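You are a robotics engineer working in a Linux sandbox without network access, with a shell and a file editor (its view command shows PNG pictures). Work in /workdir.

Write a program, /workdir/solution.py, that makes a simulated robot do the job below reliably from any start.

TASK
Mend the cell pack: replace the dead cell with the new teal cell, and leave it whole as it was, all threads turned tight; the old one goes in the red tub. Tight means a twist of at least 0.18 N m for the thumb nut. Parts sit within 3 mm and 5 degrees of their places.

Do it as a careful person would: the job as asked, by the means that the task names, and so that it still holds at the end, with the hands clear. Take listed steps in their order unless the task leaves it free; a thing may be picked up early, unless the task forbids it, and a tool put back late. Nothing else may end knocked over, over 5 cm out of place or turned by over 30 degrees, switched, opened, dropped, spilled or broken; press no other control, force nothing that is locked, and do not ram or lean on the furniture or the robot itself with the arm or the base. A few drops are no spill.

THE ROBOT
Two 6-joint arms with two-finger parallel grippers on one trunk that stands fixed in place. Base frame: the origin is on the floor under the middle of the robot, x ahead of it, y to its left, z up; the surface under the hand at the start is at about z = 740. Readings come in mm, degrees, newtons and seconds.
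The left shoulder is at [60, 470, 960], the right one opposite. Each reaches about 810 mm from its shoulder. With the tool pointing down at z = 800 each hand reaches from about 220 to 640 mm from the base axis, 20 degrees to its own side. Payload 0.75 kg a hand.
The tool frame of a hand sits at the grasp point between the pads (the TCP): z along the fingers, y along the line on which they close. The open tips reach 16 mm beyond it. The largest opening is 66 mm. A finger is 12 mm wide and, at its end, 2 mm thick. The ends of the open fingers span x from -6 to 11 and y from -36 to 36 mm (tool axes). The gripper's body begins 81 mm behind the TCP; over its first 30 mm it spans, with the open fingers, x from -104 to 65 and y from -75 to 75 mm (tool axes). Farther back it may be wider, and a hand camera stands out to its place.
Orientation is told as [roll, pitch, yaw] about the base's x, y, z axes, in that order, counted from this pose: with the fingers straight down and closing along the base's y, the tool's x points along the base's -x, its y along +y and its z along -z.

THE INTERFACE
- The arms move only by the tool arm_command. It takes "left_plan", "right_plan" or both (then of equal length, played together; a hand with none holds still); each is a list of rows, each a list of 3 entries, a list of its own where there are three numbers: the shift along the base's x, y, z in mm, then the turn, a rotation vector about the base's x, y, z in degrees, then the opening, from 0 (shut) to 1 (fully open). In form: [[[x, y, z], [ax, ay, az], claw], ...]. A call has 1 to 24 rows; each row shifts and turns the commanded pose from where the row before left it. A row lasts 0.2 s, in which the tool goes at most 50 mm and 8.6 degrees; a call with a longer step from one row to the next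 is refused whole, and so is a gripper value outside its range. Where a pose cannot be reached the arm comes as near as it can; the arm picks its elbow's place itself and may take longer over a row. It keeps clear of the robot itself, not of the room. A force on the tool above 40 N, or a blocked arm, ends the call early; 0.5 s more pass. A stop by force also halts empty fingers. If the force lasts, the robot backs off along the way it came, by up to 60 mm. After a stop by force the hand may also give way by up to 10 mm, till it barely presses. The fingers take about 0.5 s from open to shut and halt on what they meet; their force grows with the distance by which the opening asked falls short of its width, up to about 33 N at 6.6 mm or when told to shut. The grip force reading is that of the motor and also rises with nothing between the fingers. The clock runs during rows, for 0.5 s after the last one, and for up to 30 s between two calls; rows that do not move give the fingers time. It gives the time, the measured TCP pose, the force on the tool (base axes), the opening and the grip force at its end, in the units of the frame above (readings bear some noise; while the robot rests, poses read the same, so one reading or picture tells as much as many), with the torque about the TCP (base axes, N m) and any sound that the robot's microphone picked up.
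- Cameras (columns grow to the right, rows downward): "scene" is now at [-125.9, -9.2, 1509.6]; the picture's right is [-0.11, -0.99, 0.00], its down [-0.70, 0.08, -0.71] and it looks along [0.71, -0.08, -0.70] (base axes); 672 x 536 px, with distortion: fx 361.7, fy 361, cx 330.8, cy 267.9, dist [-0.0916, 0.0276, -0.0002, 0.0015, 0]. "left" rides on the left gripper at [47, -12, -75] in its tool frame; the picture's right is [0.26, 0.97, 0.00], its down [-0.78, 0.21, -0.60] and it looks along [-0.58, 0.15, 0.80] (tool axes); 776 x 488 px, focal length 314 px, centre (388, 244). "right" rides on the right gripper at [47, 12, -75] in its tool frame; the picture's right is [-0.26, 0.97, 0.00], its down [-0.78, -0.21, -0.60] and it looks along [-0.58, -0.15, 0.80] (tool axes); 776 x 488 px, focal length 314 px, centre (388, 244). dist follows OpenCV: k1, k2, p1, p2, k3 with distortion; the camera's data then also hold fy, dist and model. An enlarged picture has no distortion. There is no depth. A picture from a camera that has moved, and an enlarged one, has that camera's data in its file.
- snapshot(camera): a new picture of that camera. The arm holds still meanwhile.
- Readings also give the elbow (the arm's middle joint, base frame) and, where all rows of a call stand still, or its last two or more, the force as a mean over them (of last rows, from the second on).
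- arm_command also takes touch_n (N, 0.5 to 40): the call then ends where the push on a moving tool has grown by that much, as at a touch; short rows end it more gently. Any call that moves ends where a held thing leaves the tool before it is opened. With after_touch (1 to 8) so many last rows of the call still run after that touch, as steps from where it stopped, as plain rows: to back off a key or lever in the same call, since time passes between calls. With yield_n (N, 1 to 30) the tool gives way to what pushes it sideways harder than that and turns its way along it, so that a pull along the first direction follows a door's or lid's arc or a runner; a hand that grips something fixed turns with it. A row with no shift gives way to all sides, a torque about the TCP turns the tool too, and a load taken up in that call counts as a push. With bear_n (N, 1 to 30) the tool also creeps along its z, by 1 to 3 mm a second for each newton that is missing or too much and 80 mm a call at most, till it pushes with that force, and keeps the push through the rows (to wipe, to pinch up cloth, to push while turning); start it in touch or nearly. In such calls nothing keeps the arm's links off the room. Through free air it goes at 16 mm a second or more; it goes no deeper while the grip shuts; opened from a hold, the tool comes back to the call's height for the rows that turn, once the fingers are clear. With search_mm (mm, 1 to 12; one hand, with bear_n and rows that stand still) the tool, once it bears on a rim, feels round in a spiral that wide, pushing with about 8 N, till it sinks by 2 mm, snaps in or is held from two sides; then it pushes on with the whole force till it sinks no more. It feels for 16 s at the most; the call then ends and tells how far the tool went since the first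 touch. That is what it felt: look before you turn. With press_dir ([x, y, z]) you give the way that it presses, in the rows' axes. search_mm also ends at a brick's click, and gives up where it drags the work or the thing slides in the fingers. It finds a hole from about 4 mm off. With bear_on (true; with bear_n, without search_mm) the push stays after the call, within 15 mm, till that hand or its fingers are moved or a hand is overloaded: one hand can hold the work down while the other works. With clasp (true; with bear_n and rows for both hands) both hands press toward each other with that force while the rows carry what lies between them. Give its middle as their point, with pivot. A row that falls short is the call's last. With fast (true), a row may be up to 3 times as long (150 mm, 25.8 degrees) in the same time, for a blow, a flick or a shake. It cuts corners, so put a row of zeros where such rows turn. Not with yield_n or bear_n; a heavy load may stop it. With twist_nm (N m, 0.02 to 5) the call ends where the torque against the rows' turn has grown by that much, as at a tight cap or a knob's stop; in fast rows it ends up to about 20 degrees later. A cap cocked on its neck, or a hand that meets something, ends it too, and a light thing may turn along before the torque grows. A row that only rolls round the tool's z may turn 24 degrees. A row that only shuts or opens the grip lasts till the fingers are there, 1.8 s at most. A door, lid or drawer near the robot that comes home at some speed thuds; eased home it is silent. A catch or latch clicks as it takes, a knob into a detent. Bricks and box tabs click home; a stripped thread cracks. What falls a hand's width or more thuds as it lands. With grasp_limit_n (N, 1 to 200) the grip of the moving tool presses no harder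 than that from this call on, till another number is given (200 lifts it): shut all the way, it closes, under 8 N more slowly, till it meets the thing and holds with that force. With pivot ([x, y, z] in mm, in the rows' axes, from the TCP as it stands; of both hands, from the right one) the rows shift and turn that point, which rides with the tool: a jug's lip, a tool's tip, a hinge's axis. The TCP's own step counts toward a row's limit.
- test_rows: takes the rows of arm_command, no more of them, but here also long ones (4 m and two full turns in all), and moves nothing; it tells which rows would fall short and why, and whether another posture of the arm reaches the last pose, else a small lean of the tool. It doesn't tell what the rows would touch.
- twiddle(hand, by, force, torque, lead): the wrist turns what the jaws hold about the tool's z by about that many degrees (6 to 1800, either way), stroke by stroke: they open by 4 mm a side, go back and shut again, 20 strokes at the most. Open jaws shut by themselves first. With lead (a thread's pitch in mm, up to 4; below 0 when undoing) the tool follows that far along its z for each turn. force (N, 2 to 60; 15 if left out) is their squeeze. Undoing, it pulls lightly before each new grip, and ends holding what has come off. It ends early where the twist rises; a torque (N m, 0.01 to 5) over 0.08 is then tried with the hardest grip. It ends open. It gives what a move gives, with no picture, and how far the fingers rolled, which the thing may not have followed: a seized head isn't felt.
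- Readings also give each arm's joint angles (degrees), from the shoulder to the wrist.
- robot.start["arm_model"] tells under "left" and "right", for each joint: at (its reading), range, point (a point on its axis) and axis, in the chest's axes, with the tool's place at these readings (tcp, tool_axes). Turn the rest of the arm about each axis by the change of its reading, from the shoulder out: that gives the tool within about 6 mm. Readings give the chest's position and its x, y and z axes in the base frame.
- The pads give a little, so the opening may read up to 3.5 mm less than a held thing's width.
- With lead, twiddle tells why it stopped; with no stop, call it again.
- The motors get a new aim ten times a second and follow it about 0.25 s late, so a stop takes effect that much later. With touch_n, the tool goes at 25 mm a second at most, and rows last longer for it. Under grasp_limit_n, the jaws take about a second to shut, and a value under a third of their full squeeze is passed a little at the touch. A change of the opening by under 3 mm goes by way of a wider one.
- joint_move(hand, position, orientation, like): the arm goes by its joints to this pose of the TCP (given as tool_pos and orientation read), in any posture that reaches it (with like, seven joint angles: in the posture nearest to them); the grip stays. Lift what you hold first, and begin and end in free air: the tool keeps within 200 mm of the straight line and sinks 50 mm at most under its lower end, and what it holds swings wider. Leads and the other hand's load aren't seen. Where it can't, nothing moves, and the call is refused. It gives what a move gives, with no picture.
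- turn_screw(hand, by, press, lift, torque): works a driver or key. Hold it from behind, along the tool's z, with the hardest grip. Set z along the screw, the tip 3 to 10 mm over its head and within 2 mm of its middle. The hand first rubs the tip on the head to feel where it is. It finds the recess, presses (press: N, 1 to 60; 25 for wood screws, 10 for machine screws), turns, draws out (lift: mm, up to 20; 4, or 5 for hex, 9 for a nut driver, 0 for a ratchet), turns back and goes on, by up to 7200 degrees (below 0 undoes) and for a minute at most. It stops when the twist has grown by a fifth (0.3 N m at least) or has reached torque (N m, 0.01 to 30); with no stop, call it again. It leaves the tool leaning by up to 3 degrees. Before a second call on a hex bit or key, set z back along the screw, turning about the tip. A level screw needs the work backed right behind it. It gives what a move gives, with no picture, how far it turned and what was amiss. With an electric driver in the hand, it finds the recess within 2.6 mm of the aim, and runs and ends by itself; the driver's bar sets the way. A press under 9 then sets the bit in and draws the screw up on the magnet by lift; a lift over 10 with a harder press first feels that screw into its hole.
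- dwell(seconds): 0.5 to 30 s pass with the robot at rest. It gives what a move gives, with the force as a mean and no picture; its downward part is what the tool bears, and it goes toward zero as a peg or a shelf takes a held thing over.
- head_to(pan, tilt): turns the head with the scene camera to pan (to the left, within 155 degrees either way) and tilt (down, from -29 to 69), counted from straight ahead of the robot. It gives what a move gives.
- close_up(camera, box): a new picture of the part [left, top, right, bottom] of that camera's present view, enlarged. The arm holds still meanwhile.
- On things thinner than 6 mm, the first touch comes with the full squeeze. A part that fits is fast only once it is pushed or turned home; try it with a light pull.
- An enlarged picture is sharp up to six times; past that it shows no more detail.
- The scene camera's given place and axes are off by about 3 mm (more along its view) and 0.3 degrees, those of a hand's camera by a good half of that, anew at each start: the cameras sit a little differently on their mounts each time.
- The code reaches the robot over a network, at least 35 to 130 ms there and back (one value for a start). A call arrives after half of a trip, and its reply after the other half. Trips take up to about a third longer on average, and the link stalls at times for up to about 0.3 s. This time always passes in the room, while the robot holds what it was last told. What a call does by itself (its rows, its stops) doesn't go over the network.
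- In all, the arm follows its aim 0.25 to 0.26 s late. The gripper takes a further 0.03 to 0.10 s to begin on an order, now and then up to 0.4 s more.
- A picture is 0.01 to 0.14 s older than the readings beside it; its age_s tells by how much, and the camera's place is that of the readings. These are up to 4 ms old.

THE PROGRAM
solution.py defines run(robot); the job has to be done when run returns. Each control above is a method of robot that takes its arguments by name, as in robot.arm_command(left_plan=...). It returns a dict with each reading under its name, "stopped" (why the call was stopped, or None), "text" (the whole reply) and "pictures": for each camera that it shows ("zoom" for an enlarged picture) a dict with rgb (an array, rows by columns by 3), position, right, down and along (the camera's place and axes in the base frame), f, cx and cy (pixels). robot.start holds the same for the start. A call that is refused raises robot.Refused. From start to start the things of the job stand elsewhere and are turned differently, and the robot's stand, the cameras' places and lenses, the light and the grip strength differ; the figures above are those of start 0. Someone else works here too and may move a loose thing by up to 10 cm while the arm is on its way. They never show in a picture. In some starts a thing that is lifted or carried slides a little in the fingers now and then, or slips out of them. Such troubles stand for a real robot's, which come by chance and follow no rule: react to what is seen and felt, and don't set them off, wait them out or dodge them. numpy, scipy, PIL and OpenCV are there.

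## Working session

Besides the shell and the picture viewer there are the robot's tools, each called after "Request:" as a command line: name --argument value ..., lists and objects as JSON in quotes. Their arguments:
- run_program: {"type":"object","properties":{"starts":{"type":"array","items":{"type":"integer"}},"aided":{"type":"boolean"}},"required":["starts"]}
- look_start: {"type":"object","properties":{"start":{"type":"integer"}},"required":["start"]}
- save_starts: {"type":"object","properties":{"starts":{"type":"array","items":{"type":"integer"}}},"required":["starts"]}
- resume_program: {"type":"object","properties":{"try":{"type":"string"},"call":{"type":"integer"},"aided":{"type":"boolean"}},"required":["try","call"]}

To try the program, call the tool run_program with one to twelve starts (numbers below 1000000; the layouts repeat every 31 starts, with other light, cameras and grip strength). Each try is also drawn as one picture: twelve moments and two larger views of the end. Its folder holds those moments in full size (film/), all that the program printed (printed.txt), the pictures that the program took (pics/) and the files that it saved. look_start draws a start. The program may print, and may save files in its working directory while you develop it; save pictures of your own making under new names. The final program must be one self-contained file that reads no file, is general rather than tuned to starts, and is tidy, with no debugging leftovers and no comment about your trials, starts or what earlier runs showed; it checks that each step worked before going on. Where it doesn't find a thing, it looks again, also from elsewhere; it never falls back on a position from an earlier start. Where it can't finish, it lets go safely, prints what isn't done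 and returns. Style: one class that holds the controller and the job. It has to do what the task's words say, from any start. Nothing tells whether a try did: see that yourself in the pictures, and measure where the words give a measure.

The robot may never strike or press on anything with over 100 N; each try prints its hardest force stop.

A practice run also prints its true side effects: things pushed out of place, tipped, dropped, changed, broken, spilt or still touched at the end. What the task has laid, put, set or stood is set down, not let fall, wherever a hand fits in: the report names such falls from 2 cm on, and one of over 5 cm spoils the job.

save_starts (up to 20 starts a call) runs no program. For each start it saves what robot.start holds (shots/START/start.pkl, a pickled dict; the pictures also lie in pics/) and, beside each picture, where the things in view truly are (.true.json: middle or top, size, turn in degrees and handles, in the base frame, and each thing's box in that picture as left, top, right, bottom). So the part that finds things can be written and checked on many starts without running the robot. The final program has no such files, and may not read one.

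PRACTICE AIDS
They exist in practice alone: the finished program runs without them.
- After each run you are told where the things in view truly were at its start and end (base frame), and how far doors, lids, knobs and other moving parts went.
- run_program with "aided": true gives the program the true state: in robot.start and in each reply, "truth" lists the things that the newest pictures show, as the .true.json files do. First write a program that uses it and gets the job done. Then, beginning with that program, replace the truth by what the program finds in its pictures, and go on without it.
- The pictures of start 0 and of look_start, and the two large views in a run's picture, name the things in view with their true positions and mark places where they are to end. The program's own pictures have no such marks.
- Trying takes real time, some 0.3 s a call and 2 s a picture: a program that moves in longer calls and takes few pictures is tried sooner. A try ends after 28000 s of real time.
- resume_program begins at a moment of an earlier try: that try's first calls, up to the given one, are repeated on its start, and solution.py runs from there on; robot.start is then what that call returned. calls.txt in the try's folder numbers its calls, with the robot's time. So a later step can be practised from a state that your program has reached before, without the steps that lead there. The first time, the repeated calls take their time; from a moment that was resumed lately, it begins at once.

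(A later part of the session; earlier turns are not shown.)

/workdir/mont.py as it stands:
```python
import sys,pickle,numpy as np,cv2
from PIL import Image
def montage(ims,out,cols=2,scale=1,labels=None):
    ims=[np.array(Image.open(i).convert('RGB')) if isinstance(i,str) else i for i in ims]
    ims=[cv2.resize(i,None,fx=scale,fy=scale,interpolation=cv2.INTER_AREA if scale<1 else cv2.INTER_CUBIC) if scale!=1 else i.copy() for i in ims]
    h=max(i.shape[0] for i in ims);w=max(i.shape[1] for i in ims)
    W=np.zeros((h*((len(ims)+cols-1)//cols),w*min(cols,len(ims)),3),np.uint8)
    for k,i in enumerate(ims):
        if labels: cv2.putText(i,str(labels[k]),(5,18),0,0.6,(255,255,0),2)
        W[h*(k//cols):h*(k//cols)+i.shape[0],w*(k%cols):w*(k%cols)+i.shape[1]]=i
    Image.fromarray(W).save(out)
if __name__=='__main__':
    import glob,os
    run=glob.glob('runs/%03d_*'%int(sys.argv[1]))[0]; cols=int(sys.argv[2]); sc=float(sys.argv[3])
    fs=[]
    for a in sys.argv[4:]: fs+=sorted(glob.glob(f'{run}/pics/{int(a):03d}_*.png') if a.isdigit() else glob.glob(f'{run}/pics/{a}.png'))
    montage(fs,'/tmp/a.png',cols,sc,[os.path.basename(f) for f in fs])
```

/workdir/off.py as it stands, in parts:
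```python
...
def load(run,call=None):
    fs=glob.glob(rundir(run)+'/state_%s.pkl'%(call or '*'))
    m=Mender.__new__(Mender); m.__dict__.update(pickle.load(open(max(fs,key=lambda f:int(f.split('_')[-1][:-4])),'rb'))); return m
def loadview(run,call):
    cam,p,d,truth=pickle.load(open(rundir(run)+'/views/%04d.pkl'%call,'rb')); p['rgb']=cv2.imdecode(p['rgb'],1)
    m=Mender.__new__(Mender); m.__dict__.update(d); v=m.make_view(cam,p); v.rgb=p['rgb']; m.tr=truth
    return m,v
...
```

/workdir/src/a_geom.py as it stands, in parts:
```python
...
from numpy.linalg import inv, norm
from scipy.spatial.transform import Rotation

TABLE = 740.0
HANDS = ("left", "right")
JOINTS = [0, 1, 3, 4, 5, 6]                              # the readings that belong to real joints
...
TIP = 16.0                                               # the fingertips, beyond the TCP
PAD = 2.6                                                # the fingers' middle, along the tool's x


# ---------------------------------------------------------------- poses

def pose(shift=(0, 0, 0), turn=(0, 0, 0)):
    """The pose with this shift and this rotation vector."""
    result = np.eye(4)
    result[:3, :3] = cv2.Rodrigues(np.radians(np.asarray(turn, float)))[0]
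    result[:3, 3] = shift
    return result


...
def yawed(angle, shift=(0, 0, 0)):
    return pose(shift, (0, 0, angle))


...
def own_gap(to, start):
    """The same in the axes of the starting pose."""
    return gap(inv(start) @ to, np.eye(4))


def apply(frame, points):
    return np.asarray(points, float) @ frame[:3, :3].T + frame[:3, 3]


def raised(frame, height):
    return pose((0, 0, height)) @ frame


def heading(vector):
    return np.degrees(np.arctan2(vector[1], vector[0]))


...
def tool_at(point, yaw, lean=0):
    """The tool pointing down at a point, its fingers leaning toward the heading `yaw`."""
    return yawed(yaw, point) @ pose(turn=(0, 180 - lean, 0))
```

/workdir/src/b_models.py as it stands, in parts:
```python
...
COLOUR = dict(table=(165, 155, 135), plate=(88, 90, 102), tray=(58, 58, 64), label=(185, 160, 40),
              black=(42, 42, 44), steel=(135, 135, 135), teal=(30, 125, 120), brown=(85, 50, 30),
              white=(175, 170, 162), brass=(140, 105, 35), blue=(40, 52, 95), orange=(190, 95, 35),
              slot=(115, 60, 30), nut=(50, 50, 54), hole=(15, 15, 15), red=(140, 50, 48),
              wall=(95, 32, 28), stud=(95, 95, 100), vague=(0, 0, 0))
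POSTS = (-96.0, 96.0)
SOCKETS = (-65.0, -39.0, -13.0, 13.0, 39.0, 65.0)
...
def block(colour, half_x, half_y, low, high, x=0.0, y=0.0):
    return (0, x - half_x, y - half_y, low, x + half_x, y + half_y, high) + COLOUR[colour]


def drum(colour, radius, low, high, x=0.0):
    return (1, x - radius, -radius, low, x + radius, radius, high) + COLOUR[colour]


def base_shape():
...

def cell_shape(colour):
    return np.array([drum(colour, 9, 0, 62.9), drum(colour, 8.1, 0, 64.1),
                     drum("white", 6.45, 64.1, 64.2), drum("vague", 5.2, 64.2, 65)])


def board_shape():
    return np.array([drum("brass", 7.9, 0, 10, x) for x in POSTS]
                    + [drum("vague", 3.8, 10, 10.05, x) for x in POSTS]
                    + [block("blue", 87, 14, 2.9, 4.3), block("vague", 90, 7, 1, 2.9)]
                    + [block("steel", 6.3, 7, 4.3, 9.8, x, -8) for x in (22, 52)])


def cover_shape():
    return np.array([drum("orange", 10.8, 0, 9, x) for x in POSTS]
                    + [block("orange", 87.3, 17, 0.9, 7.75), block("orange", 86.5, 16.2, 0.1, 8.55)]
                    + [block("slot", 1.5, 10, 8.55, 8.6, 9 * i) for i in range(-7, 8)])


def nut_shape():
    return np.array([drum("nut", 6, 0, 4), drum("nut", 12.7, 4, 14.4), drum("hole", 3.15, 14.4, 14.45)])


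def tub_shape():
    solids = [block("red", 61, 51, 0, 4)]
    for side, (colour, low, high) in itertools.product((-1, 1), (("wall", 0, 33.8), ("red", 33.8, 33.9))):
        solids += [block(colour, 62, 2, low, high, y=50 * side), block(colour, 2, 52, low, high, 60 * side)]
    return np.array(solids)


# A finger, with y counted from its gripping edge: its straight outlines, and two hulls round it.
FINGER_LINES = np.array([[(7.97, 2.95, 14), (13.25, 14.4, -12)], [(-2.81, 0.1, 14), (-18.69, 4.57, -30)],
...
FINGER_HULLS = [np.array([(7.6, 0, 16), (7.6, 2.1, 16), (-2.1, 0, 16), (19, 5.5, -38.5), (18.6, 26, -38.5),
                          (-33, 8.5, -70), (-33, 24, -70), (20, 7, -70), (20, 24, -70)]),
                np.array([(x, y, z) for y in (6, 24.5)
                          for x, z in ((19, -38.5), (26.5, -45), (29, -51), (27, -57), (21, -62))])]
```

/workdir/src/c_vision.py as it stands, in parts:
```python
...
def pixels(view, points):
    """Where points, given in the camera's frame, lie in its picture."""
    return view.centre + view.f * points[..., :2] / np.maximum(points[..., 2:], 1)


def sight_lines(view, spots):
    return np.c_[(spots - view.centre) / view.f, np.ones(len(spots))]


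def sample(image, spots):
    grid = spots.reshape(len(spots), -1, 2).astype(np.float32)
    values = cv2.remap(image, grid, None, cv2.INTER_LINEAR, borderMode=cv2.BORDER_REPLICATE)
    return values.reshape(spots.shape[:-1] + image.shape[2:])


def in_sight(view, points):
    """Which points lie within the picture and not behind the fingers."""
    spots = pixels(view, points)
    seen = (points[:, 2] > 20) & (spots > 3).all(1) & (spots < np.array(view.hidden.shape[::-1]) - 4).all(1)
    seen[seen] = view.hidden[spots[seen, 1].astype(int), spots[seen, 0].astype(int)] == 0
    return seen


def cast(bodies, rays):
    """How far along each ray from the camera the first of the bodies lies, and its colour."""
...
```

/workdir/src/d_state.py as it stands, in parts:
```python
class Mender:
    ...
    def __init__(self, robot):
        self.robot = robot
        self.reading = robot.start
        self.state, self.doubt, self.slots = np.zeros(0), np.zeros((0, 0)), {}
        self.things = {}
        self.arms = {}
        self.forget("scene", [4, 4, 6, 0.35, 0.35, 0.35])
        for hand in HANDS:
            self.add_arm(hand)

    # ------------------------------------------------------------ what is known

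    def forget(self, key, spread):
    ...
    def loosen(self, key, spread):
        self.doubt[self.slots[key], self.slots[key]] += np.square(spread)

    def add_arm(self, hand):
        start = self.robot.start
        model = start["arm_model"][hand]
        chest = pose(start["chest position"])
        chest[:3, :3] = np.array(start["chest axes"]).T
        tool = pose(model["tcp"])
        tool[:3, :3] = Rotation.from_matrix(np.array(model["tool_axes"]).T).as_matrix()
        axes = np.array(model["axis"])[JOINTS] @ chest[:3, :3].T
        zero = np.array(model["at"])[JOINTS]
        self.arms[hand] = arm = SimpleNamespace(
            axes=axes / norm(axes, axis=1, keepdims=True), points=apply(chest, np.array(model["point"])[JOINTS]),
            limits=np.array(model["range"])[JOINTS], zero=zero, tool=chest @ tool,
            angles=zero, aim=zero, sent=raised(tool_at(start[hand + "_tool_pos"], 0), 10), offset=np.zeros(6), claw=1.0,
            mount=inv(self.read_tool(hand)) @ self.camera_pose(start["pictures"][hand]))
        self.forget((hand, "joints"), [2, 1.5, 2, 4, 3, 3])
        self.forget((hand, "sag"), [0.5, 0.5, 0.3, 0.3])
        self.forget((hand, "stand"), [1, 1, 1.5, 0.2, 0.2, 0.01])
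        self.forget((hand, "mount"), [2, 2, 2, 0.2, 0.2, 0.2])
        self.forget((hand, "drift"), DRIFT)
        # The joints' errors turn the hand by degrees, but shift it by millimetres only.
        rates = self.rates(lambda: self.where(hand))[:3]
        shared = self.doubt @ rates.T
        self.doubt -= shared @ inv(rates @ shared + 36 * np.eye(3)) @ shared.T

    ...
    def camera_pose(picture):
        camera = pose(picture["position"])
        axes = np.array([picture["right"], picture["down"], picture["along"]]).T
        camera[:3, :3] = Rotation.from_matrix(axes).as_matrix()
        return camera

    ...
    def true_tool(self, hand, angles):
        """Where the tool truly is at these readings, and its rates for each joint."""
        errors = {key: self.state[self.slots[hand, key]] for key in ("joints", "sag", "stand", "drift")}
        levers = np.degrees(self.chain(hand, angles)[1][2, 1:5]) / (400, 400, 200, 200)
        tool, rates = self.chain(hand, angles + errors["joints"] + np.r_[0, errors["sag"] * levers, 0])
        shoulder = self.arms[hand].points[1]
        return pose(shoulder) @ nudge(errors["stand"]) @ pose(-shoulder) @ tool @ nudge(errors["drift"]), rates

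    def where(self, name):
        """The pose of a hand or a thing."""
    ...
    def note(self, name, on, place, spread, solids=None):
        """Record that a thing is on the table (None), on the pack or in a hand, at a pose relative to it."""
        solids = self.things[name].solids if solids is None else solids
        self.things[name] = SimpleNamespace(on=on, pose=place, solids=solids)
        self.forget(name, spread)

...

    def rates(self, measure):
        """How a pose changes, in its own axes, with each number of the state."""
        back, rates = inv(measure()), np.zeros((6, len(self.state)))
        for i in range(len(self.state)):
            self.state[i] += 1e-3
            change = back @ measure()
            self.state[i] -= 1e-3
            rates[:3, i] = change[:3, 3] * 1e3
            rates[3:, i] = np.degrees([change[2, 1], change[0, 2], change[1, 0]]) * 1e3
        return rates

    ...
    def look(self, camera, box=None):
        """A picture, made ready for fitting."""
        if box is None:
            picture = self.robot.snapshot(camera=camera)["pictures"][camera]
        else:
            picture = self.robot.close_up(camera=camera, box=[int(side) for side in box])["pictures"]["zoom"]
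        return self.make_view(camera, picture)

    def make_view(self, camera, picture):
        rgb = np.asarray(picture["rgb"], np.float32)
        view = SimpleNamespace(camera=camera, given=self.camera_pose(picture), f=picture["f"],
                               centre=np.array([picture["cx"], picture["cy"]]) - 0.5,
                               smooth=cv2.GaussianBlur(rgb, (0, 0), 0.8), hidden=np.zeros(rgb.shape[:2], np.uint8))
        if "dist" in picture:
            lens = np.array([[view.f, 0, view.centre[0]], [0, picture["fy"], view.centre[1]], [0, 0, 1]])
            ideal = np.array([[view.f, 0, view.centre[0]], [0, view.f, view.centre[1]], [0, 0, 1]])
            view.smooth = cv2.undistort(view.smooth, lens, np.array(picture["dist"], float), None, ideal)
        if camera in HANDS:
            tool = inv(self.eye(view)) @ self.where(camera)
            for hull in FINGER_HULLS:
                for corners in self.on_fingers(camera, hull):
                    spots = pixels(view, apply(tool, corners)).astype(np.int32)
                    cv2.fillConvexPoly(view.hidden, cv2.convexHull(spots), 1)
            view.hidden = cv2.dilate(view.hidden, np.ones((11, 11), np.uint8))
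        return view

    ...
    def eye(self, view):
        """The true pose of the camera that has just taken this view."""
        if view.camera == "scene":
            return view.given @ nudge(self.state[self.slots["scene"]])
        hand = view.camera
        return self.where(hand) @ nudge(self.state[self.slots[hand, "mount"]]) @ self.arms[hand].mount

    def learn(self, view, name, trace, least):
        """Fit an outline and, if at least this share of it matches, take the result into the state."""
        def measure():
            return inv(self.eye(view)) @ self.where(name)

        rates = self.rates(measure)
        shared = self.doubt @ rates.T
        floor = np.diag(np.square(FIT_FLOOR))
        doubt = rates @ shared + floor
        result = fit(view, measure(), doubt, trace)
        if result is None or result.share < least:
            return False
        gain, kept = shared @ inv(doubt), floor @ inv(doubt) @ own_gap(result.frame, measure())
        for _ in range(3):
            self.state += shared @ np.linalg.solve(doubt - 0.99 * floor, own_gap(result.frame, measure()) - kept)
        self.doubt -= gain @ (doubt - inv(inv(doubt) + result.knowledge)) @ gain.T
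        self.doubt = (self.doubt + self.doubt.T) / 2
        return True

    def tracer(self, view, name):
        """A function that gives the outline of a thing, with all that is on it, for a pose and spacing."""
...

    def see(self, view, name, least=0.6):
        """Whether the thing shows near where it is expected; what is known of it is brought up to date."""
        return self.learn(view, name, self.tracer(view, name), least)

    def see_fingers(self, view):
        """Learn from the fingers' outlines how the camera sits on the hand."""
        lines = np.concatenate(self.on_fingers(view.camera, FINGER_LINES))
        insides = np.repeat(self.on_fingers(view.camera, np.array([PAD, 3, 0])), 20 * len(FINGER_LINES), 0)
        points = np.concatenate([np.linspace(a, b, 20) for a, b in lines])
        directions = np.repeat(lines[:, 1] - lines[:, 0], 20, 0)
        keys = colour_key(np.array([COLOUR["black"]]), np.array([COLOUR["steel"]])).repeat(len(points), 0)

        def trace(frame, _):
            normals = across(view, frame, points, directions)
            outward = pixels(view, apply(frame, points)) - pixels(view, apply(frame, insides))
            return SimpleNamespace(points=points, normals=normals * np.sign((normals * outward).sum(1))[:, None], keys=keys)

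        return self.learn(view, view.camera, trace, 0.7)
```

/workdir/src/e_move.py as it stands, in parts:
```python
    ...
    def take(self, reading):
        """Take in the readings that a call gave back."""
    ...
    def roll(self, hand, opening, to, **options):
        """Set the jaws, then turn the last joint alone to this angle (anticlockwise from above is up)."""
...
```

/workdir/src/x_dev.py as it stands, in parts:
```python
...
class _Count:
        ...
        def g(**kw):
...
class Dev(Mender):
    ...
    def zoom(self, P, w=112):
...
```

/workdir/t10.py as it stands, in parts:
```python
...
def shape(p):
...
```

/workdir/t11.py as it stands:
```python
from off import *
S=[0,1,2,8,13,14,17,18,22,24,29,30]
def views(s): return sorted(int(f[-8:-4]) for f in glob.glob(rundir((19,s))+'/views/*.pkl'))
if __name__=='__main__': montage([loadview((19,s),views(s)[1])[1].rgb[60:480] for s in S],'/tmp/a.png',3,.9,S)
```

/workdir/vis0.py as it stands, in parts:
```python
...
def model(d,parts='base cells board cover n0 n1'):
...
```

```bash
cd /workdir && cat > t12.py <<'E'
from t11 import *
import json
def truth(s): 
    d=json.load(open(glob.glob('shots/%d/pics/*scene.true.json'%s)[0])); return d if isinstance(d,list) else d.get('things',d)
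if __name__=='__main__':
  print(truth(0)[0], [t['name'] for t in truth(0)])
  for s in S:
    m,v=loadview((19,s),5); T=truth(s); g=lambda n:[t for t in T if t['name']==n]
    b=g('cell pack base')[0]; P=yawed(b['yaw'],b['centre'][:2]+[TABLE]); E=inv(m.eye(v))
    c=max(g('teal cell'),key=lambda t:norm(np.array(t['centre'])-b['centre'])); tub=g('reject tub')[0]
    col=lambda p:np.median(sample(v.smooth,pixels(v,apply(E,np.atleast_2d(p)))),0)
    X,Y=np.meshgrid(np.arange(380,650,10),np.arange(0,450,10)); t=col(np.c_[X.ravel(),Y.ravel(),0*X.ravel()+TABLE]); w=np.array(COLOUR['table'])/t
    out=[t,w*col(apply(P,[(x,y,96.6) for x in range(-80,80,5) for y in (-13,13,0)])),w*col(apply(P,[(x,y,9) for x in range(-40,40,5) for y in (-33,-29,-25)])),
      w*col([np.array(c['centre'])+(-8,0,z) for z in range(-20,20,4)]),w*col(np.array(tub['centre'])+(10,0,-13))]
    print(s,*[o.astype(int) for o in out])
E
python3 t12.py
```

```text
{'name': 'cell pack base', 'centre': [522.0, 136.0, 794.0], 'size': [232.0, 80.0, 108.0], 'yaw': -93.0, 'tilt': 0, 'foot_top_z': [740.0, 848.0], 'box': [208, 279, 295, 318]} ['cell pack base', 'teal cell', 'teal cell', 'teal cell', 'teal cell', 'teal cell', 'teal cell', 'cell spacer', 'charge board', 'pack cover', 'thumb nut', 'thumb nut', 'dead cell', 'red tub', 'reject tub', 'turbine casing']
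0 [ 197  185  159] [ 171  102   50] [ 150  133   64] [ 43  90  83] [ 135   57   51]
1 [ 165  156  134] [ 180  107   54] [ 149  129   55] [ 37  79  74] [ 145   59   52]
2 [ 180  161  135] [ 166   94   46] [ 136  117   57] [ 43  93  86] [ 136   57   51]
8 [ 175  157  131] [ 184  110   54] [ 161  141   57] [ 38  86  81] [ 148   62   56]
13 [ 190  170  139] [ 189  116   57] [ 158  141   57] [ 46  98  90] [ 147   64   57]
14 [ 173  188  168] [ 183  110   55] [ 152  139   53] [ 33  61  52] [ 128   52   46]
17 [ 218  200  171] [ 179  107   53] [ 146  128   45] [ 48  98  91] [ 143   61   56]
18 [ 169  159  130] [ 178  103   50] [ 150  131   52] [ 44  70  61] [ 135   55   48]
22 [ 164  156  130] [ 176  100   47] [ 133  117   50] [ 34  71  65] [ 142   60   53]
24 [ 166  148  119] [ 174   99   50] [ 123  108   47] [ 46  83  77] [ 144   59   52]
29 [ 210  195  161] [ 177  106   53] [ 122  105   39] [ 45  94  87] [ 136   59   53]
30 [ 156  128   93] [ 192  112   53] [ 162  143   56] [ 42  92  86] [ 148   61   55]
```

```bash
cd /workdir && cat > t13.py <<'E'
from t12 import *
from scipy import ndimage
def disc(r): return cv2.getStructuringElement(cv2.MORPH_ELLIPSE,(2*r+1,2*r+1))
def larger(mask,area):
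    _,lab,st,_=cv2.connectedComponentsWithStats(mask.astype(np.uint8),connectivity=4)
    return (st[lab,4]>area)&(lab>0)
ims=[]
for s in [0,1,14,17,18,30]:
    m,v=loadview((19,s),5); E=inv(m.eye(v))
    G=np.stack(np.meshgrid(np.arange(350,650,10),np.arange(-400,400,10),TABLE),-1).reshape(-1,3); G=apply(E,G); G=G[in_sight(v,G)]
    logs=np.log(v.smooth+10); tones=logs-np.median(sample(logs,pixels(v,G)),0)
    soft=cv2.GaussianBlur(tones,(0,0),1)
    hue=norm(soft-soft.mean(2,keepdims=True),axis=2)
    grad=cv2.morphologyEx(tones.mean(2),cv2.MORPH_GRADIENT,disc(1))
    even=grad<0.07
    bare=even&(hue<0.065)&(tones.mean(2)>-.6)
    bare=~larger(~bare,90)
    bare=larger(cv2.morphologyEx(bare.astype(np.uint8),cv2.MORPH_OPEN,disc(2)),3000)
    flat=larger(cv2.morphologyEx((~larger(~even,90)).astype(np.uint8),cv2.MORPH_OPEN,disc(10)),5000)
    im=v.rgb.copy(); im[flat,2]=255; im[bare,1]=255; ims.append(im[40:480])
montage(ims,'/tmp/a.png',3,.9)
E
python3 t13.py
```

```text
(no output)
```

View /tmp/a.png

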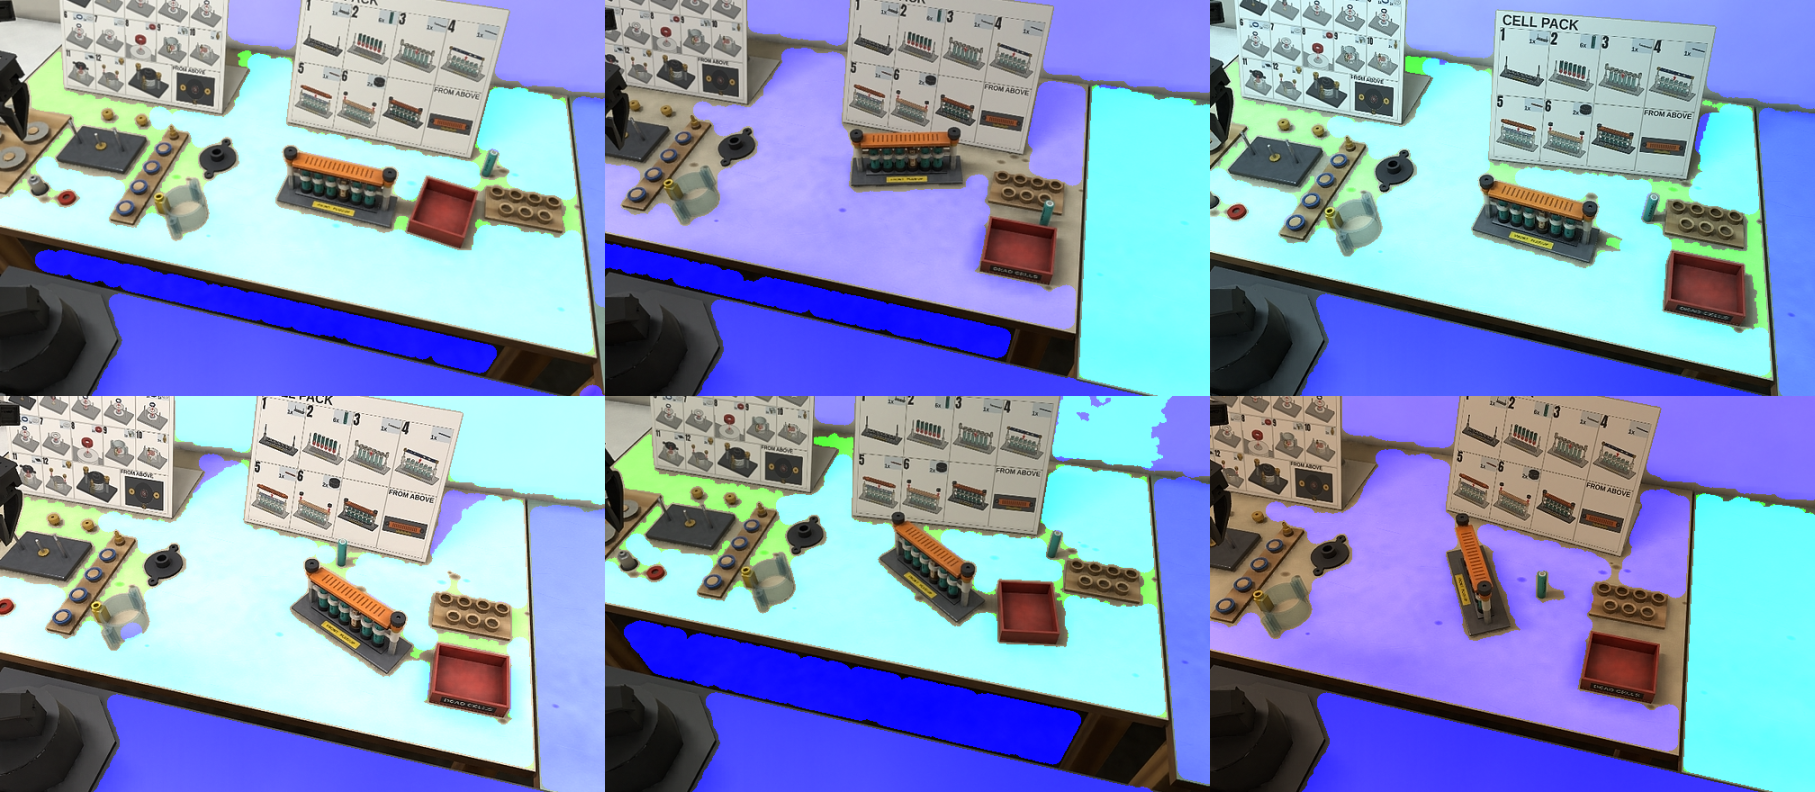

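```bash
cd /workdir && python3 - <<'E'
import pickle,glob,numpy as np
from collections import Counter
c=Counter()
for f in glob.glob('shots/*/start.pkl'):
    d=pickle.load(open(f,'rb')); p=d['pictures']
    c[(p['scene'].get('model'),len(p['scene'].get('dist',[])),p['scene']['rgb'].shape,'dist' in p['left'],p['left']['rgb'].shape)]+=1
print(c)
L=np.array([pickle.load(open(f,'rb'))['left_tool_pos']+pickle.load(open(f,'rb'))['right_tool_pos']+pickle.load(open(f,'rb'))['head pan, tilt'] for f in glob.glob('shots/*/start.pkl')]); print(L.min(0),L.max(0))
from t12 import *
for s in S[:6]+[30]:
    m,v=loadview((19,s),5); m2,v2=loadview((19,s),4); print(s,np.percentile(v.smooth,98,axis=(0,1)),np.percentile(v2.smooth,98,axis=(0,1)))
a=m.arms['left']; print(a.limits.T, a.points, a.tool, a.zero, a.axes,sep='\n'); print(m.arms['right'].angles)
E
cat t9.py | head -40
```

```text
Counter({('radial', 5, (536, 672, 3), False, (488, 776, 3)): 31})
[ 259.3  110.9  996.8  264.3 -165.6  992.5  -13.6   38.9] [ 424.6  419.4 1126.9  353.8   28.  1092.2   23.7   60.4]
0 [ 228.68  227.46  219.20] [ 225.43  222.68  213.79]
1 [ 192.30  188.67  181.25] [ 191.67  188.25  180.90]
2 [ 205.37  192.66  180.17] [ 204.63  191.71  179.32]
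8 [ 196.90  186.83  176.04] [ 202.34  205.17  186.92]
13 [ 226.36  216.59  197.39] [ 216.45  205.46  186.44]
14 [ 207.44  238.60  240.12] [ 204.62  233.08  231.19]
30 [ 188.47  163.83  138.05] [ 187.73  162.65  135.94]
[[-175.00 -104.00    2.00 -175.00 -105.00 -175.00]
 [ 175.00   70.00  178.00  175.00  126.00  175.00]]
[[   60.00   470.20   912.00]
 [   60.00   470.20   960.00]
 [   41.00   473.70  1265.20]
 [  237.60   437.20  1261.10]
 [  335.80   418.90  1259.00]
 [  335.10   419.30  1154.30]]
[[  -1.00    0.00   -0.01  334.50]
 [   0.00    1.00    0.00  419.60]
 [   0.01    0.00   -1.00 1059.30]
 [   0.00    0.00    0.00    1.00]]
[ 10.53 -14.86 106.04  -0.11  89.25  10.43]
[[ 0.00  0.00 -1.00]
 [ 0.18  0.98  0.00]
 [ 0.18  0.98  0.00]
 [-0.98  0.18  0.02]
 [ 0.18  0.98  0.00]
 [ 0.01 -0.00  1.00]]
[ -1.05 -23.01 111.29   0.46  91.99  -1.34]
import json,glob,numpy as np,cv2,pickle
from mont import montage
ims=[];H={}
for s in range(31):
    T={}
    for f in glob.glob(f'shots/{s}/pics/*.true.json'):
        d=json.load(open(f))
        for t in (d if isinstance(d,list) else d['things']):
            if 'centre' in t: T[(t['name'],tuple(t['centre']))]=t
    im=np.full((190,290,3),255,np.uint8); k=.27
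    f=lambda p:(int(290-(p[1]+330)*k),int(190-(p[0]-180)*k))
    for sh in (470,-470): cv2.circle(im,f((60,sh)),int(590*k),(190,190,190))
    for t in T.values():
        n=t['name']; H.setdefault(n,set()).add(tuple(t['size']))
        if n in('cell spacer','charge board','thumb nut','dead cell') or (n=='teal cell' and t['centre'][2]>784): continue
        c={'teal cell':(0,200,200),'reject tub':(220,0,0),'pack cover':(255,140,0),'cell holder':(150,110,50),'leaflet':(0,0,255)}.get(n,(90,90,90))
        P=cv2.boxPoints((t['centre'][:2],t['size'][:2],t['yaw'])); cv2.fillPoly(im,[np.array([f(p) for p in P])],c)
    for t in T.values():
        if t['name']=='teal cell' and t['centre'][2]<784: cv2.circle(im,f(t['centre']),4,(0,200,200),-1)
    cv2.rectangle(im,(0,0),(289,189),(0,0,0)); cv2.putText(im,str(s),(3,14),0,.5,(0,0,0)); ims.append(im)
montage(ims,'/tmp/a.png',6)
print({k:list(v)[:2] for k,v in H.items()})
```

```bash
cd /workdir && python3 - <<'E'
import re
def sub(f,a,b):
    s=open(f).read(); assert s.count(a)==1,(f,a,s.count(a)); open(f,'w').write(s.replace(a,b))
sub('src/a_geom.py','from scipy.spatial.transform import Rotation','from scipy.spatial import cKDTree\nfrom scipy.spatial.transform import Rotation')
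sub('src/a_geom.py','''PAD = 2.6                                                # the fingers' middle, along the tool's x
''','''PAD = 2.6                                                # the fingers' middle, along the tool's x
WRIST = 200.0                                            # the wrist, behind the TCP
STRETCH = 592.0                                          # the wrist stays so near to the shoulder
HANDY = 535.0                                            # fine work is done within this reach
CEILING = TABLE + 135                                    # hands and loads travel above this
MAP_CORNER, MAP_SHAPE, MAP_STEP = np.array([100, -900]), (200, 450), 4


class Mishap(Exception):
    """A step has gone wrong; it may be tried again."""
''')
sub('src/b_models.py','''def cell_shape(colour):
    return np.array([drum(colour, 9, 0, 62.9), drum(colour, 8.1, 0, 64.1),
                     drum("white", 6.45, 64.1, 64.2), drum("vague", 5.2, 64.2, 65)])
''','''def cell_shape(colour, x=0.0):
    return np.array([drum(colour, 9, 0, 62.9, x), drum(colour, 8.1, 0, 64.1, x),
                     drum("white", 6.45, 64.1, 64.2, x), drum("vague", 5.2, 64.2, 65, x)])


def row_shape(sockets):
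    return np.concatenate([cell_shape("teal", x) for x in sockets])
''')
sub('src/b_models.py','''# A finger, with y''','''def cloud(solids, step=4):
    """Points that fill the solids."""
    points = []
    for solid in np.asarray(solids):
        low, high = solid[1:4], solid[4:7]
        sides = [np.linspace(a, b, int((b - a) / step) + 2) for a, b in zip(low, high)]
        grid = np.stack(np.meshgrid(*sides), -1).reshape(-1, 3)
        inside = norm(grid[:, :2] - (low + high)[:2] / 2, axis=1) < (high - low)[0] / 2 + 1
        points.append(grid[inside] if solid[0] else grid)
    return np.concatenate(points)


def kind(solids, patches, rests=(), girth=0.0, grips=()):
    """A kind of thing: the patches that give it away (colour, middle, length, width), the other ways
    in which it can come to rest, its width in the jaws and the tool's poses that grip it from above."""
    points = cloud(solids)
    rests = [pose(turn=turn) for turn in ((0, 0, 0),) + rests]
    return SimpleNamespace(solids=solids, points=points, patches=patches, girth=girth, grips=grips,
                           rests=[raised(rest, -apply(rest, points)[:, 2].min()) for rest in rests])


def grips_at(height, step):
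    return [tool_at((0, 0, height), yaw) for yaw in range(0, 360, step)]


def cell_grips(yaws, leans):
    return [tool_at((0, 0, 58 - abs(lean) / 8), yaw, lean) @ pose((-1.5, 0, -10)) for lean in leans for yaw in yaws]


def cell_kind(colour, look):
    return kind(cell_shape(colour), [(look, (0, 0, 32), 72, 19)], (LYING,), 16.5, cell_grips(range(0, 360, 15), [0]))


OVERTURNED, LYING = (180, 0, 0), (0, 90, 0)
NUTS = ("first nut", "second nut")
KINDS = {
    "pack": kind(base_shape(), [((178, 105, 53), (0, 0, 95), 195, 40), ((148, 130, 52), (0, -29, 9), 84, 15)],
                 (), 33, grips_at(101, 180)),
    "tub": kind(tub_shape(), [((125, 50, 45), (0, 0, 18), 140, 125)]),
    "new cell": cell_kind("teal", (42, 100, 92)),
    "dead cell": cell_kind("brown", (85, 58, 40)),
    "board": kind(board_shape(), [((42, 52, 85), (0, 0, 4), 174, 28)], (OVERTURNED,), 27.3, grips_at(17.3, 180)),
    "cover": kind(cover_shape(), [((178, 105, 53), (0, 0, 5), 210, 40)], (OVERTURNED,), 33, grips_at(17, 180)),
    **dict.fromkeys(NUTS, kind(nut_shape(), [((46, 46, 48), (0, 0, 8), 35, 26)], (OVERTURNED, LYING), 24,
                               grips_at(19, 30)))}

# A finger, with y''')
open('src/b_models.py','a').write('''FINGER = np.concatenate([np.linspace(a, b, 8) for hull in FINGER_HULLS for a, b in zip(hull, np.roll(hull, 3, 0))])
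PALM = cloud([block("black", 67, 75, -111, -81, -37), block("black", 16, 30, -100, -68, 52),
              block("black", 35, 40, -WRIST, -111)], 16)
''')
f='src/d_state.py'
sub(f,'''        self.arms = {}
''','''        self.arms = {}
        self.head = None                    # the head camera's latest whole picture
        self.ground = self.clutter = None   # where the table is free, and what may stand on it
        self.main = None                    # the hand that works on the pack
        self.places = {"board": pose((0, 0, 78)), "cover": pose((0, 0, 88)),
                       **{nut: pose((x, 0, 97)) for nut, x in zip(NUTS, POSTS)}}
''')
sub(f,'''        self.doubt[self.slots[key], self.slots[key]] += np.square(spread)
''','''        """Grow less sure of a part of the state; a thing's spread is given in the base's axes."""
        axes = np.kron(np.eye(2), self.where(key)[:3, :3]) if key in self.things else np.eye(len(spread))
        self.doubt[np.ix_(self.slots[key], self.slots[key])] += axes.T * np.square(spread) @ axes
''')
sub(f,'''            limits=np.array(model["range"])[JOINTS], zero=zero, tool=chest @ tool,
            angles=zero, aim=zero, sent=raised(tool_at(start[hand + "_tool_pos"], 0), 10), offset=np.zeros(6), claw=1.0,
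''','''            shoulder=apply(chest, model["point"][1]), limits=np.array(model["range"])[JOINTS],
            zero=zero, tool=chest @ tool, angles=zero, aim=zero, offset=np.zeros(6), claw=1.0,
            sent=raised(tool_at(start[hand + "_tool_pos"], 0), 10),
''')
sub(f,"shoulder = self.arms[hand].points[1]","shoulder = self.arms[hand].shoulder")
sub(f,'''        solids = self.things[name].solids if solids is None else solids
        self.things[name] = SimpleNamespace(on=on, pose=place, solids=solids)
''','''        self.things[name] = SimpleNamespace(on=on, pose=place, solids=KINDS[name].solids if solids is None else solids)
''')
sub(f,'''    def rates(self, measure):''','''    def held(self, hand):
        return next((name for name, thing in self.things.items() if thing.on == hand), None)

    def off_place(self, name):
        """How far a part is from its place on the pack."""
        return own_gap(self.where(name), self.where("pack") @ self.places[name])

    def rates(self, measure):''')
sub(f,'''    def make_view(self''','''    def zoom(self, point, width):
        """An enlarged picture from the head, so many mm wide at this point."""
        head = self.head
        ahead = apply(inv(self.camera_pose(head)), point)
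        lens = np.array([[head["f"], 0, head["cx"]], [0, head.get("fy", head["f"]), head["cy"]], [0, 0, 1]])
        bend = np.array(head.get("dist", [0] * 5), float)
        spot = cv2.projectPoints(ahead[None], np.zeros(3), np.zeros(3), lens, bend)[0][0, 0]
        size = np.array(head["rgb"].shape[1::-1])
        half = size / 2 * np.clip(head["f"] * width / norm(ahead) / size[0], 1 / 6, 1)
        spot = np.clip(spot, half, size - half)
        return self.look("scene", np.r_[spot - half, spot + half])

    def turn_head(self, pan, down):
        self.take(self.robot.head_to(pan=float(pan), tilt=float(down)))
        self.head = self.robot.snapshot(camera="scene")["pictures"]["scene"]
        self.loosen("scene", [1, 1, 1, 0.1, 0.1, 0.1])

    def make_view(self''')
sub(f,'''        """Fit an outline and, if at least this share of it matches, take the result into the state."""''','''        """Fit an outline and give the share that matches; from `least` on, the state takes the result in."""''')
sub(f,'''            return False
        gain''','''            return result.share if result else 0
        gain''')
sub(f,'''        self.doubt = (self.doubt + self.doubt.T) / 2
        return True''','''        self.doubt = (self.doubt + self.doubt.T) / 2
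        return result.share''')
sub(f,'''name, least=0.6):''','''name, least=0.5):''')
sub(f,'''self.tracer(view, name), least)
''','''self.tracer(view, name), least) >= least
''')
sub(f,'''        return self.learn(view, view.camera, trace, 0.7)''','''        self.learn(view, view.camera, trace, 0.7)''')
sub(f,'''            return SimpleNamespace(points=points, normals=normals * np.sign((normals * outward).sum(1))[:, None], keys=keys)''','''            normals *= np.sign((normals * outward).sum(1, keepdims=True))
            return SimpleNamespace(points=points, normals=normals, keys=keys)''')
open('src/c_vision.py','a').write('''

# ---------------------------------------------------------------- colours in pictures

def morph(mask, operation, radius):
    disc = cv2.getStructuringElement(cv2.MORPH_ELLIPSE, (2 * radius + 1, 2 * radius + 1))
    return cv2.morphologyEx(mask.astype(np.float32), operation, disc)


def larger(mask, area):
    """The pieces of a mask that have more pixels than this."""
    _, labels, stats, _ = cv2.connectedComponentsWithStats(mask.astype(np.uint8), connectivity=4)
    return (stats[labels, cv2.CC_STAT_AREA] > area) & (labels > 0)


def coloured(view, colour):
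    """Where the picture has this colour, once its brightest parts are taken for white."""
    balanced = view.smooth * 190 / np.percentile(view.smooth, 98, axis=(0, 1))
    tones = np.log((balanced + 10) / (np.array(colour) + 10))
    shade = tones.mean(2)
    unlike = np.hypot(norm(tones - shade[..., None], axis=2), 0.3 * shade)
    return (unlike < 0.12 + 0.4 * np.std(np.log(np.array(colour) + 10))) & (view.hidden == 0)


def blobs(mask):
    """The pixels of each piece of a mask."""
    mask = morph(morph(mask, cv2.MORPH_CLOSE, 2), cv2.MORPH_OPEN, 1)
    count, labels = cv2.connectedComponents(larger(mask, 40).astype(np.uint8))
    return [np.argwhere(labels == label)[:, ::-1] for label in range(1, count)]
''')
open('src/d_then_find.py','w').write('''
    # ------------------------------------------------------------ finding

    def covered(self, view):
        """Where the known things cover the picture."""
        mask, eye = np.zeros(view.hidden.shape, np.uint8), inv(self.eye(view))
        for name, thing in self.things.items():
            frame = eye @ self.where(name)
            for solid in thing.solids:
                ahead = apply(frame, cloud([solid], 4 if solid[0] else 300))
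                if ahead[:, 2].min() > 20:
                    cv2.fillConvexPoly(mask, cv2.convexHull(pixels(view, ahead).round().astype(np.int32)), 1)
        return morph(mask, cv2.MORPH_DILATE, 2) > 0

    def guesses(self, view, name):
        """For each patch of a thing's colour and size, the poses that it may have; the likeliest first."""
        eye, found = self.eye(view), []
        unexplained = ~self.covered(view)
        for rank, (colour, middle, length, width) in enumerate(KINDS[name].patches):
            for spots in blobs(coloured(view, colour) & unexplained):
                rays, poses, misfit = sight_lines(view, spots) @ eye[:3, :3].T, [], np.inf
                for rest in KINDS[name].rests:
                    at = apply(rest, middle)
                    flat = eye[:2, 3] + rays[:, :2] * (TABLE + at[2] - eye[2, 3]) / np.minimum(rays[:, 2:], -0.01)
                    centre, sides, angle = cv2.minAreaRect(flat.astype(np.float32))
                    angle += 90 * (sides[1] > sides[0])
                    turns = (0, 90) if name == "tub" else (0, 180)
                    poses += [yawed(angle + turn, centre + (TABLE,)) @ pose(-at * (1, 1, 0)) @ rest for turn in turns]
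                    misfit = norm(np.log((np.sort(sides) + 1) / (width, length)))
                if misfit < 0.75 and 200 < poses[0][0, 3] < 850:
                    found.append((misfit + 0.5 * rank, poses))
        return [poses for _, poses in sorted(found, key=lambda guess: guess[0])]

    def recognise(self, view, name):
        """Look closely at all that may be the thing in this view; whether it was found."""
        spread = [7, 7, 4 if name == "new cell" else 0.01, 0.01, 0.01, 5]
        self.things.pop(name, None)
        loaded = {other: self.things.pop(other) for other in list(self.things) if self.things[other].on == name}
        guesses = self.guesses(view, name)
        self.things.update(loaded)
        for poses in guesses[:5]:
            close = self.zoom(poses[0][:3, 3] + (0, 0, 30), 330) if view.camera == "scene" else view
            shares = []
            for place in poses:
                self.note(name, None, place, spread)
                shares.append(self.learn(close, name, self.tracer(close, name), np.inf))
            self.note(name, None, poses[int(np.argmax(shares))], spread)
            if self.see(close, name, 0.55):
                return True
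        self.note(name, None, pose(), spread)
        return False

    def find(self, name):
        """Search the table for a thing: with the head from several angles, then with a hand."""
        for hand in HANDS[::-1]:
            self.park(hand)
        for pan, width in ((16, 1150), (0, 700), (32, 700), (-25, 1150)):
            self.turn_head(pan, 50)
            if self.recognise(self.zoom(apply(self.camera_pose(self.head), (0, 0, 1000)), width), name):
                return
        for hand, bearing in itertools.product(HANDS, (20, 45, 0, 65)):
            shoulder = self.arms[hand].shoulder
            bearing *= -np.sign(shoulder[1])
            self.travel(hand, yawed(bearing, shoulder) @ tool_at((440, 0, 0), 0))
            if self.recognise(self.look(hand), name):
                return
            self.park(hand)
        raise RuntimeError("the %s is nowhere to be seen" % name)

    def map_table(self):
        """Mark where the table is bare (2) or under known things (1), and how high all else can be."""
        view = self.zoom(self.where("pack")[:3, 3], 1200)
        eye = inv(self.eye(view))
        flat = MAP_CORNER + MAP_STEP * np.indices(MAP_SHAPE).reshape(2, -1).T

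        def under(image, height):
            ahead = apply(eye, np.c_[flat, np.full(len(flat), TABLE + height)])
            seen, values = in_sight(view, ahead), np.zeros((len(flat),) + image.shape[2:], image.dtype)
            values[seen] = image[tuple(pixels(view, ahead[seen]).round().astype(int).T[::-1])]
            return values

        logs = np.log(view.smooth + 10)
        around = norm(flat - self.where("pack")[:2, 3], axis=1) < 170
        even = morph(logs.mean(2), cv2.MORPH_GRADIENT, 1) < 0.07
        known = morph(self.covered(view), cv2.MORPH_DILATE, 4) > 0
        tones = cv2.GaussianBlur(logs - np.median(under(logs, 0)[around & under(even & ~known, 0)], 0), (0, 0), 1)
        bare = even & (norm(tones - tones.mean(2, keepdims=True), axis=2) < 0.065) & (tones.mean(2) > -0.6)
        bare = larger(morph(~larger(~(bare | known), 90), cv2.MORPH_OPEN, 2), 3000)
        level = bare | larger(morph(~larger(~even, 90), cv2.MORPH_OPEN, 10), 5000)
        self.ground = under(bare * (2 - known), 0).reshape(MAP_SHAPE)
        standing, points = np.ones(len(flat), bool), []
        for height in range(0, 260, 10):
            standing &= under(~level, height)
            points.append(np.c_[flat[standing], np.full(standing.sum(), TABLE + height)])
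        self.clutter = cKDTree(np.concatenate(points))

    def tealness(self, view):
        """For each socket, the evidence that its cell is teal."""
        eye = inv(self.eye(view))
        bodies = [(eye @ self.where(name), thing.solids) for name, thing in self.things.items()]
        scores = []
        for x in SOCKETS:
            axis = apply(eye @ self.where("pack"), np.linspace((x, 0, 0), (x, 0, 78), 80))
            depth, colour = cast(bodies, axis)
            hits = apply(inv(eye @ self.where("pack")), axis * np.minimum(depth, 2)[:, None])
            shows = in_sight(view, axis) & (colour == COLOUR["teal"]).all(1) & (np.abs(hits[:, 0] - x) < 10)
            red, green, _ = np.log(sample(view.smooth, pixels(view, axis)) + 10).T
            scores.append(list((green - red)[shows]))
        return scores

    def confirm(self, view, name):
        """Bring the place of a loose thing up to date; if it has gone, search for it and start the step anew."""
        for shift in (1, 10):
            self.loosen(name, [shift, shift, 0, 0, 0, shift / 2])
            if self.see(view, name):
                return
        self.find(name)
        raise Mishap("the %s was not where it had been" % name)

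    def check_grip(self, view, name):
        """Measure how a thing now sits in the fingers."""
        for shift in (1, 4):
            self.loosen(name, [shift] * 3 + [2 * shift] * 3)
            if self.see(view, name):
                return
''')
E
cat > t14.py <<'E'
from t12 import *
for s in S:
    m,v=loadview((19,s),5); T=truth(s); g=lambda n:[t for t in T if t['name']==n]
    b=g('cell pack base')[0]; c=max(g('teal cell'),key=lambda t:norm(np.array(t['centre'])-b['centre'])); tub=g('reject tub')[0]
    out=[s]
    for n,t in (('pack',b),('tub',tub),('new cell',c)):
        G=m.guesses(v,n); out.append('|'+n)
        for P in G: out.append('(%d %d %d)'%(*(P[0][:2,3]-t['centre'][:2]),(heading(P[0][:3,0])-t['yaw']+45)%90-45))
        m.note(n,None,yawed(t['yaw'],t['centre'][:2]+[TABLE]),[1]*6)
        if n=='pack':
            m.note('cells','pack',pose((0,0,13)),[1]*6,row_shape(SOCKETS)); m.note('cover','pack',pose((0,0,88)),[1]*6); m.see(v,'pack',.3)
    print(*out)
E
python3 t14.py
```

```text
0 |pack (0 -3 0) (-53 2 -1) (-108 366 28) |tub (1 0 0) |new cell (-3 0 22)
1 |pack (-6 0 0) (-59 -15 1) (-193 473 42) |tub (3 -1 0) |new cell (0 -1 44)
2 |pack (0 -4 0) (-50 18 0) (-132 517 -19) |tub (1 -2 0) |new cell (5 0 -4)
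8 |pack (-1 0 0) (-54 -14 0) (-142 497 39) |tub (1 -2 0) |new cell (0 0 7)
13 |pack (-2 -1 0) (-52 -23 0) (-118 388 24) |tub (2 1 0) |new cell (-4 1 -13)
14 |pack (0 1 0) (-54 9 0) (-84 419 43) |tub (3 -1 0) |new cell (-5 1 -13)
17 |pack (-2 -3 0) (-50 25 0) (-102 504 -12) |tub (1 -1 0) |new cell (-3 0 35)
18 |pack (-1 1 0) (-43 39 0) (-100 398 -18) |tub (2 -3 0) |new cell (-1 0 -8)
22 |pack (0 -2 0) (-38 40 0) (-69 421 -4) |tub (1 0 0) |new cell (4 0 -26)
24 |pack (-2 3 0) (-44 -31 0) (-150 436 12) |tub (1 0 0) |new cell (-1 1 -21)
29 |pack (-9 5 0) (-52 -29 0) (-67 453 0) |tub (1 0 0) |new cell (-5 1 20)
30 |pack (3 3 0) (-26 53 0) (-159 422 31) (64 576 17) |tub (2 -1 0) |new cell (-2 0 -38)
```

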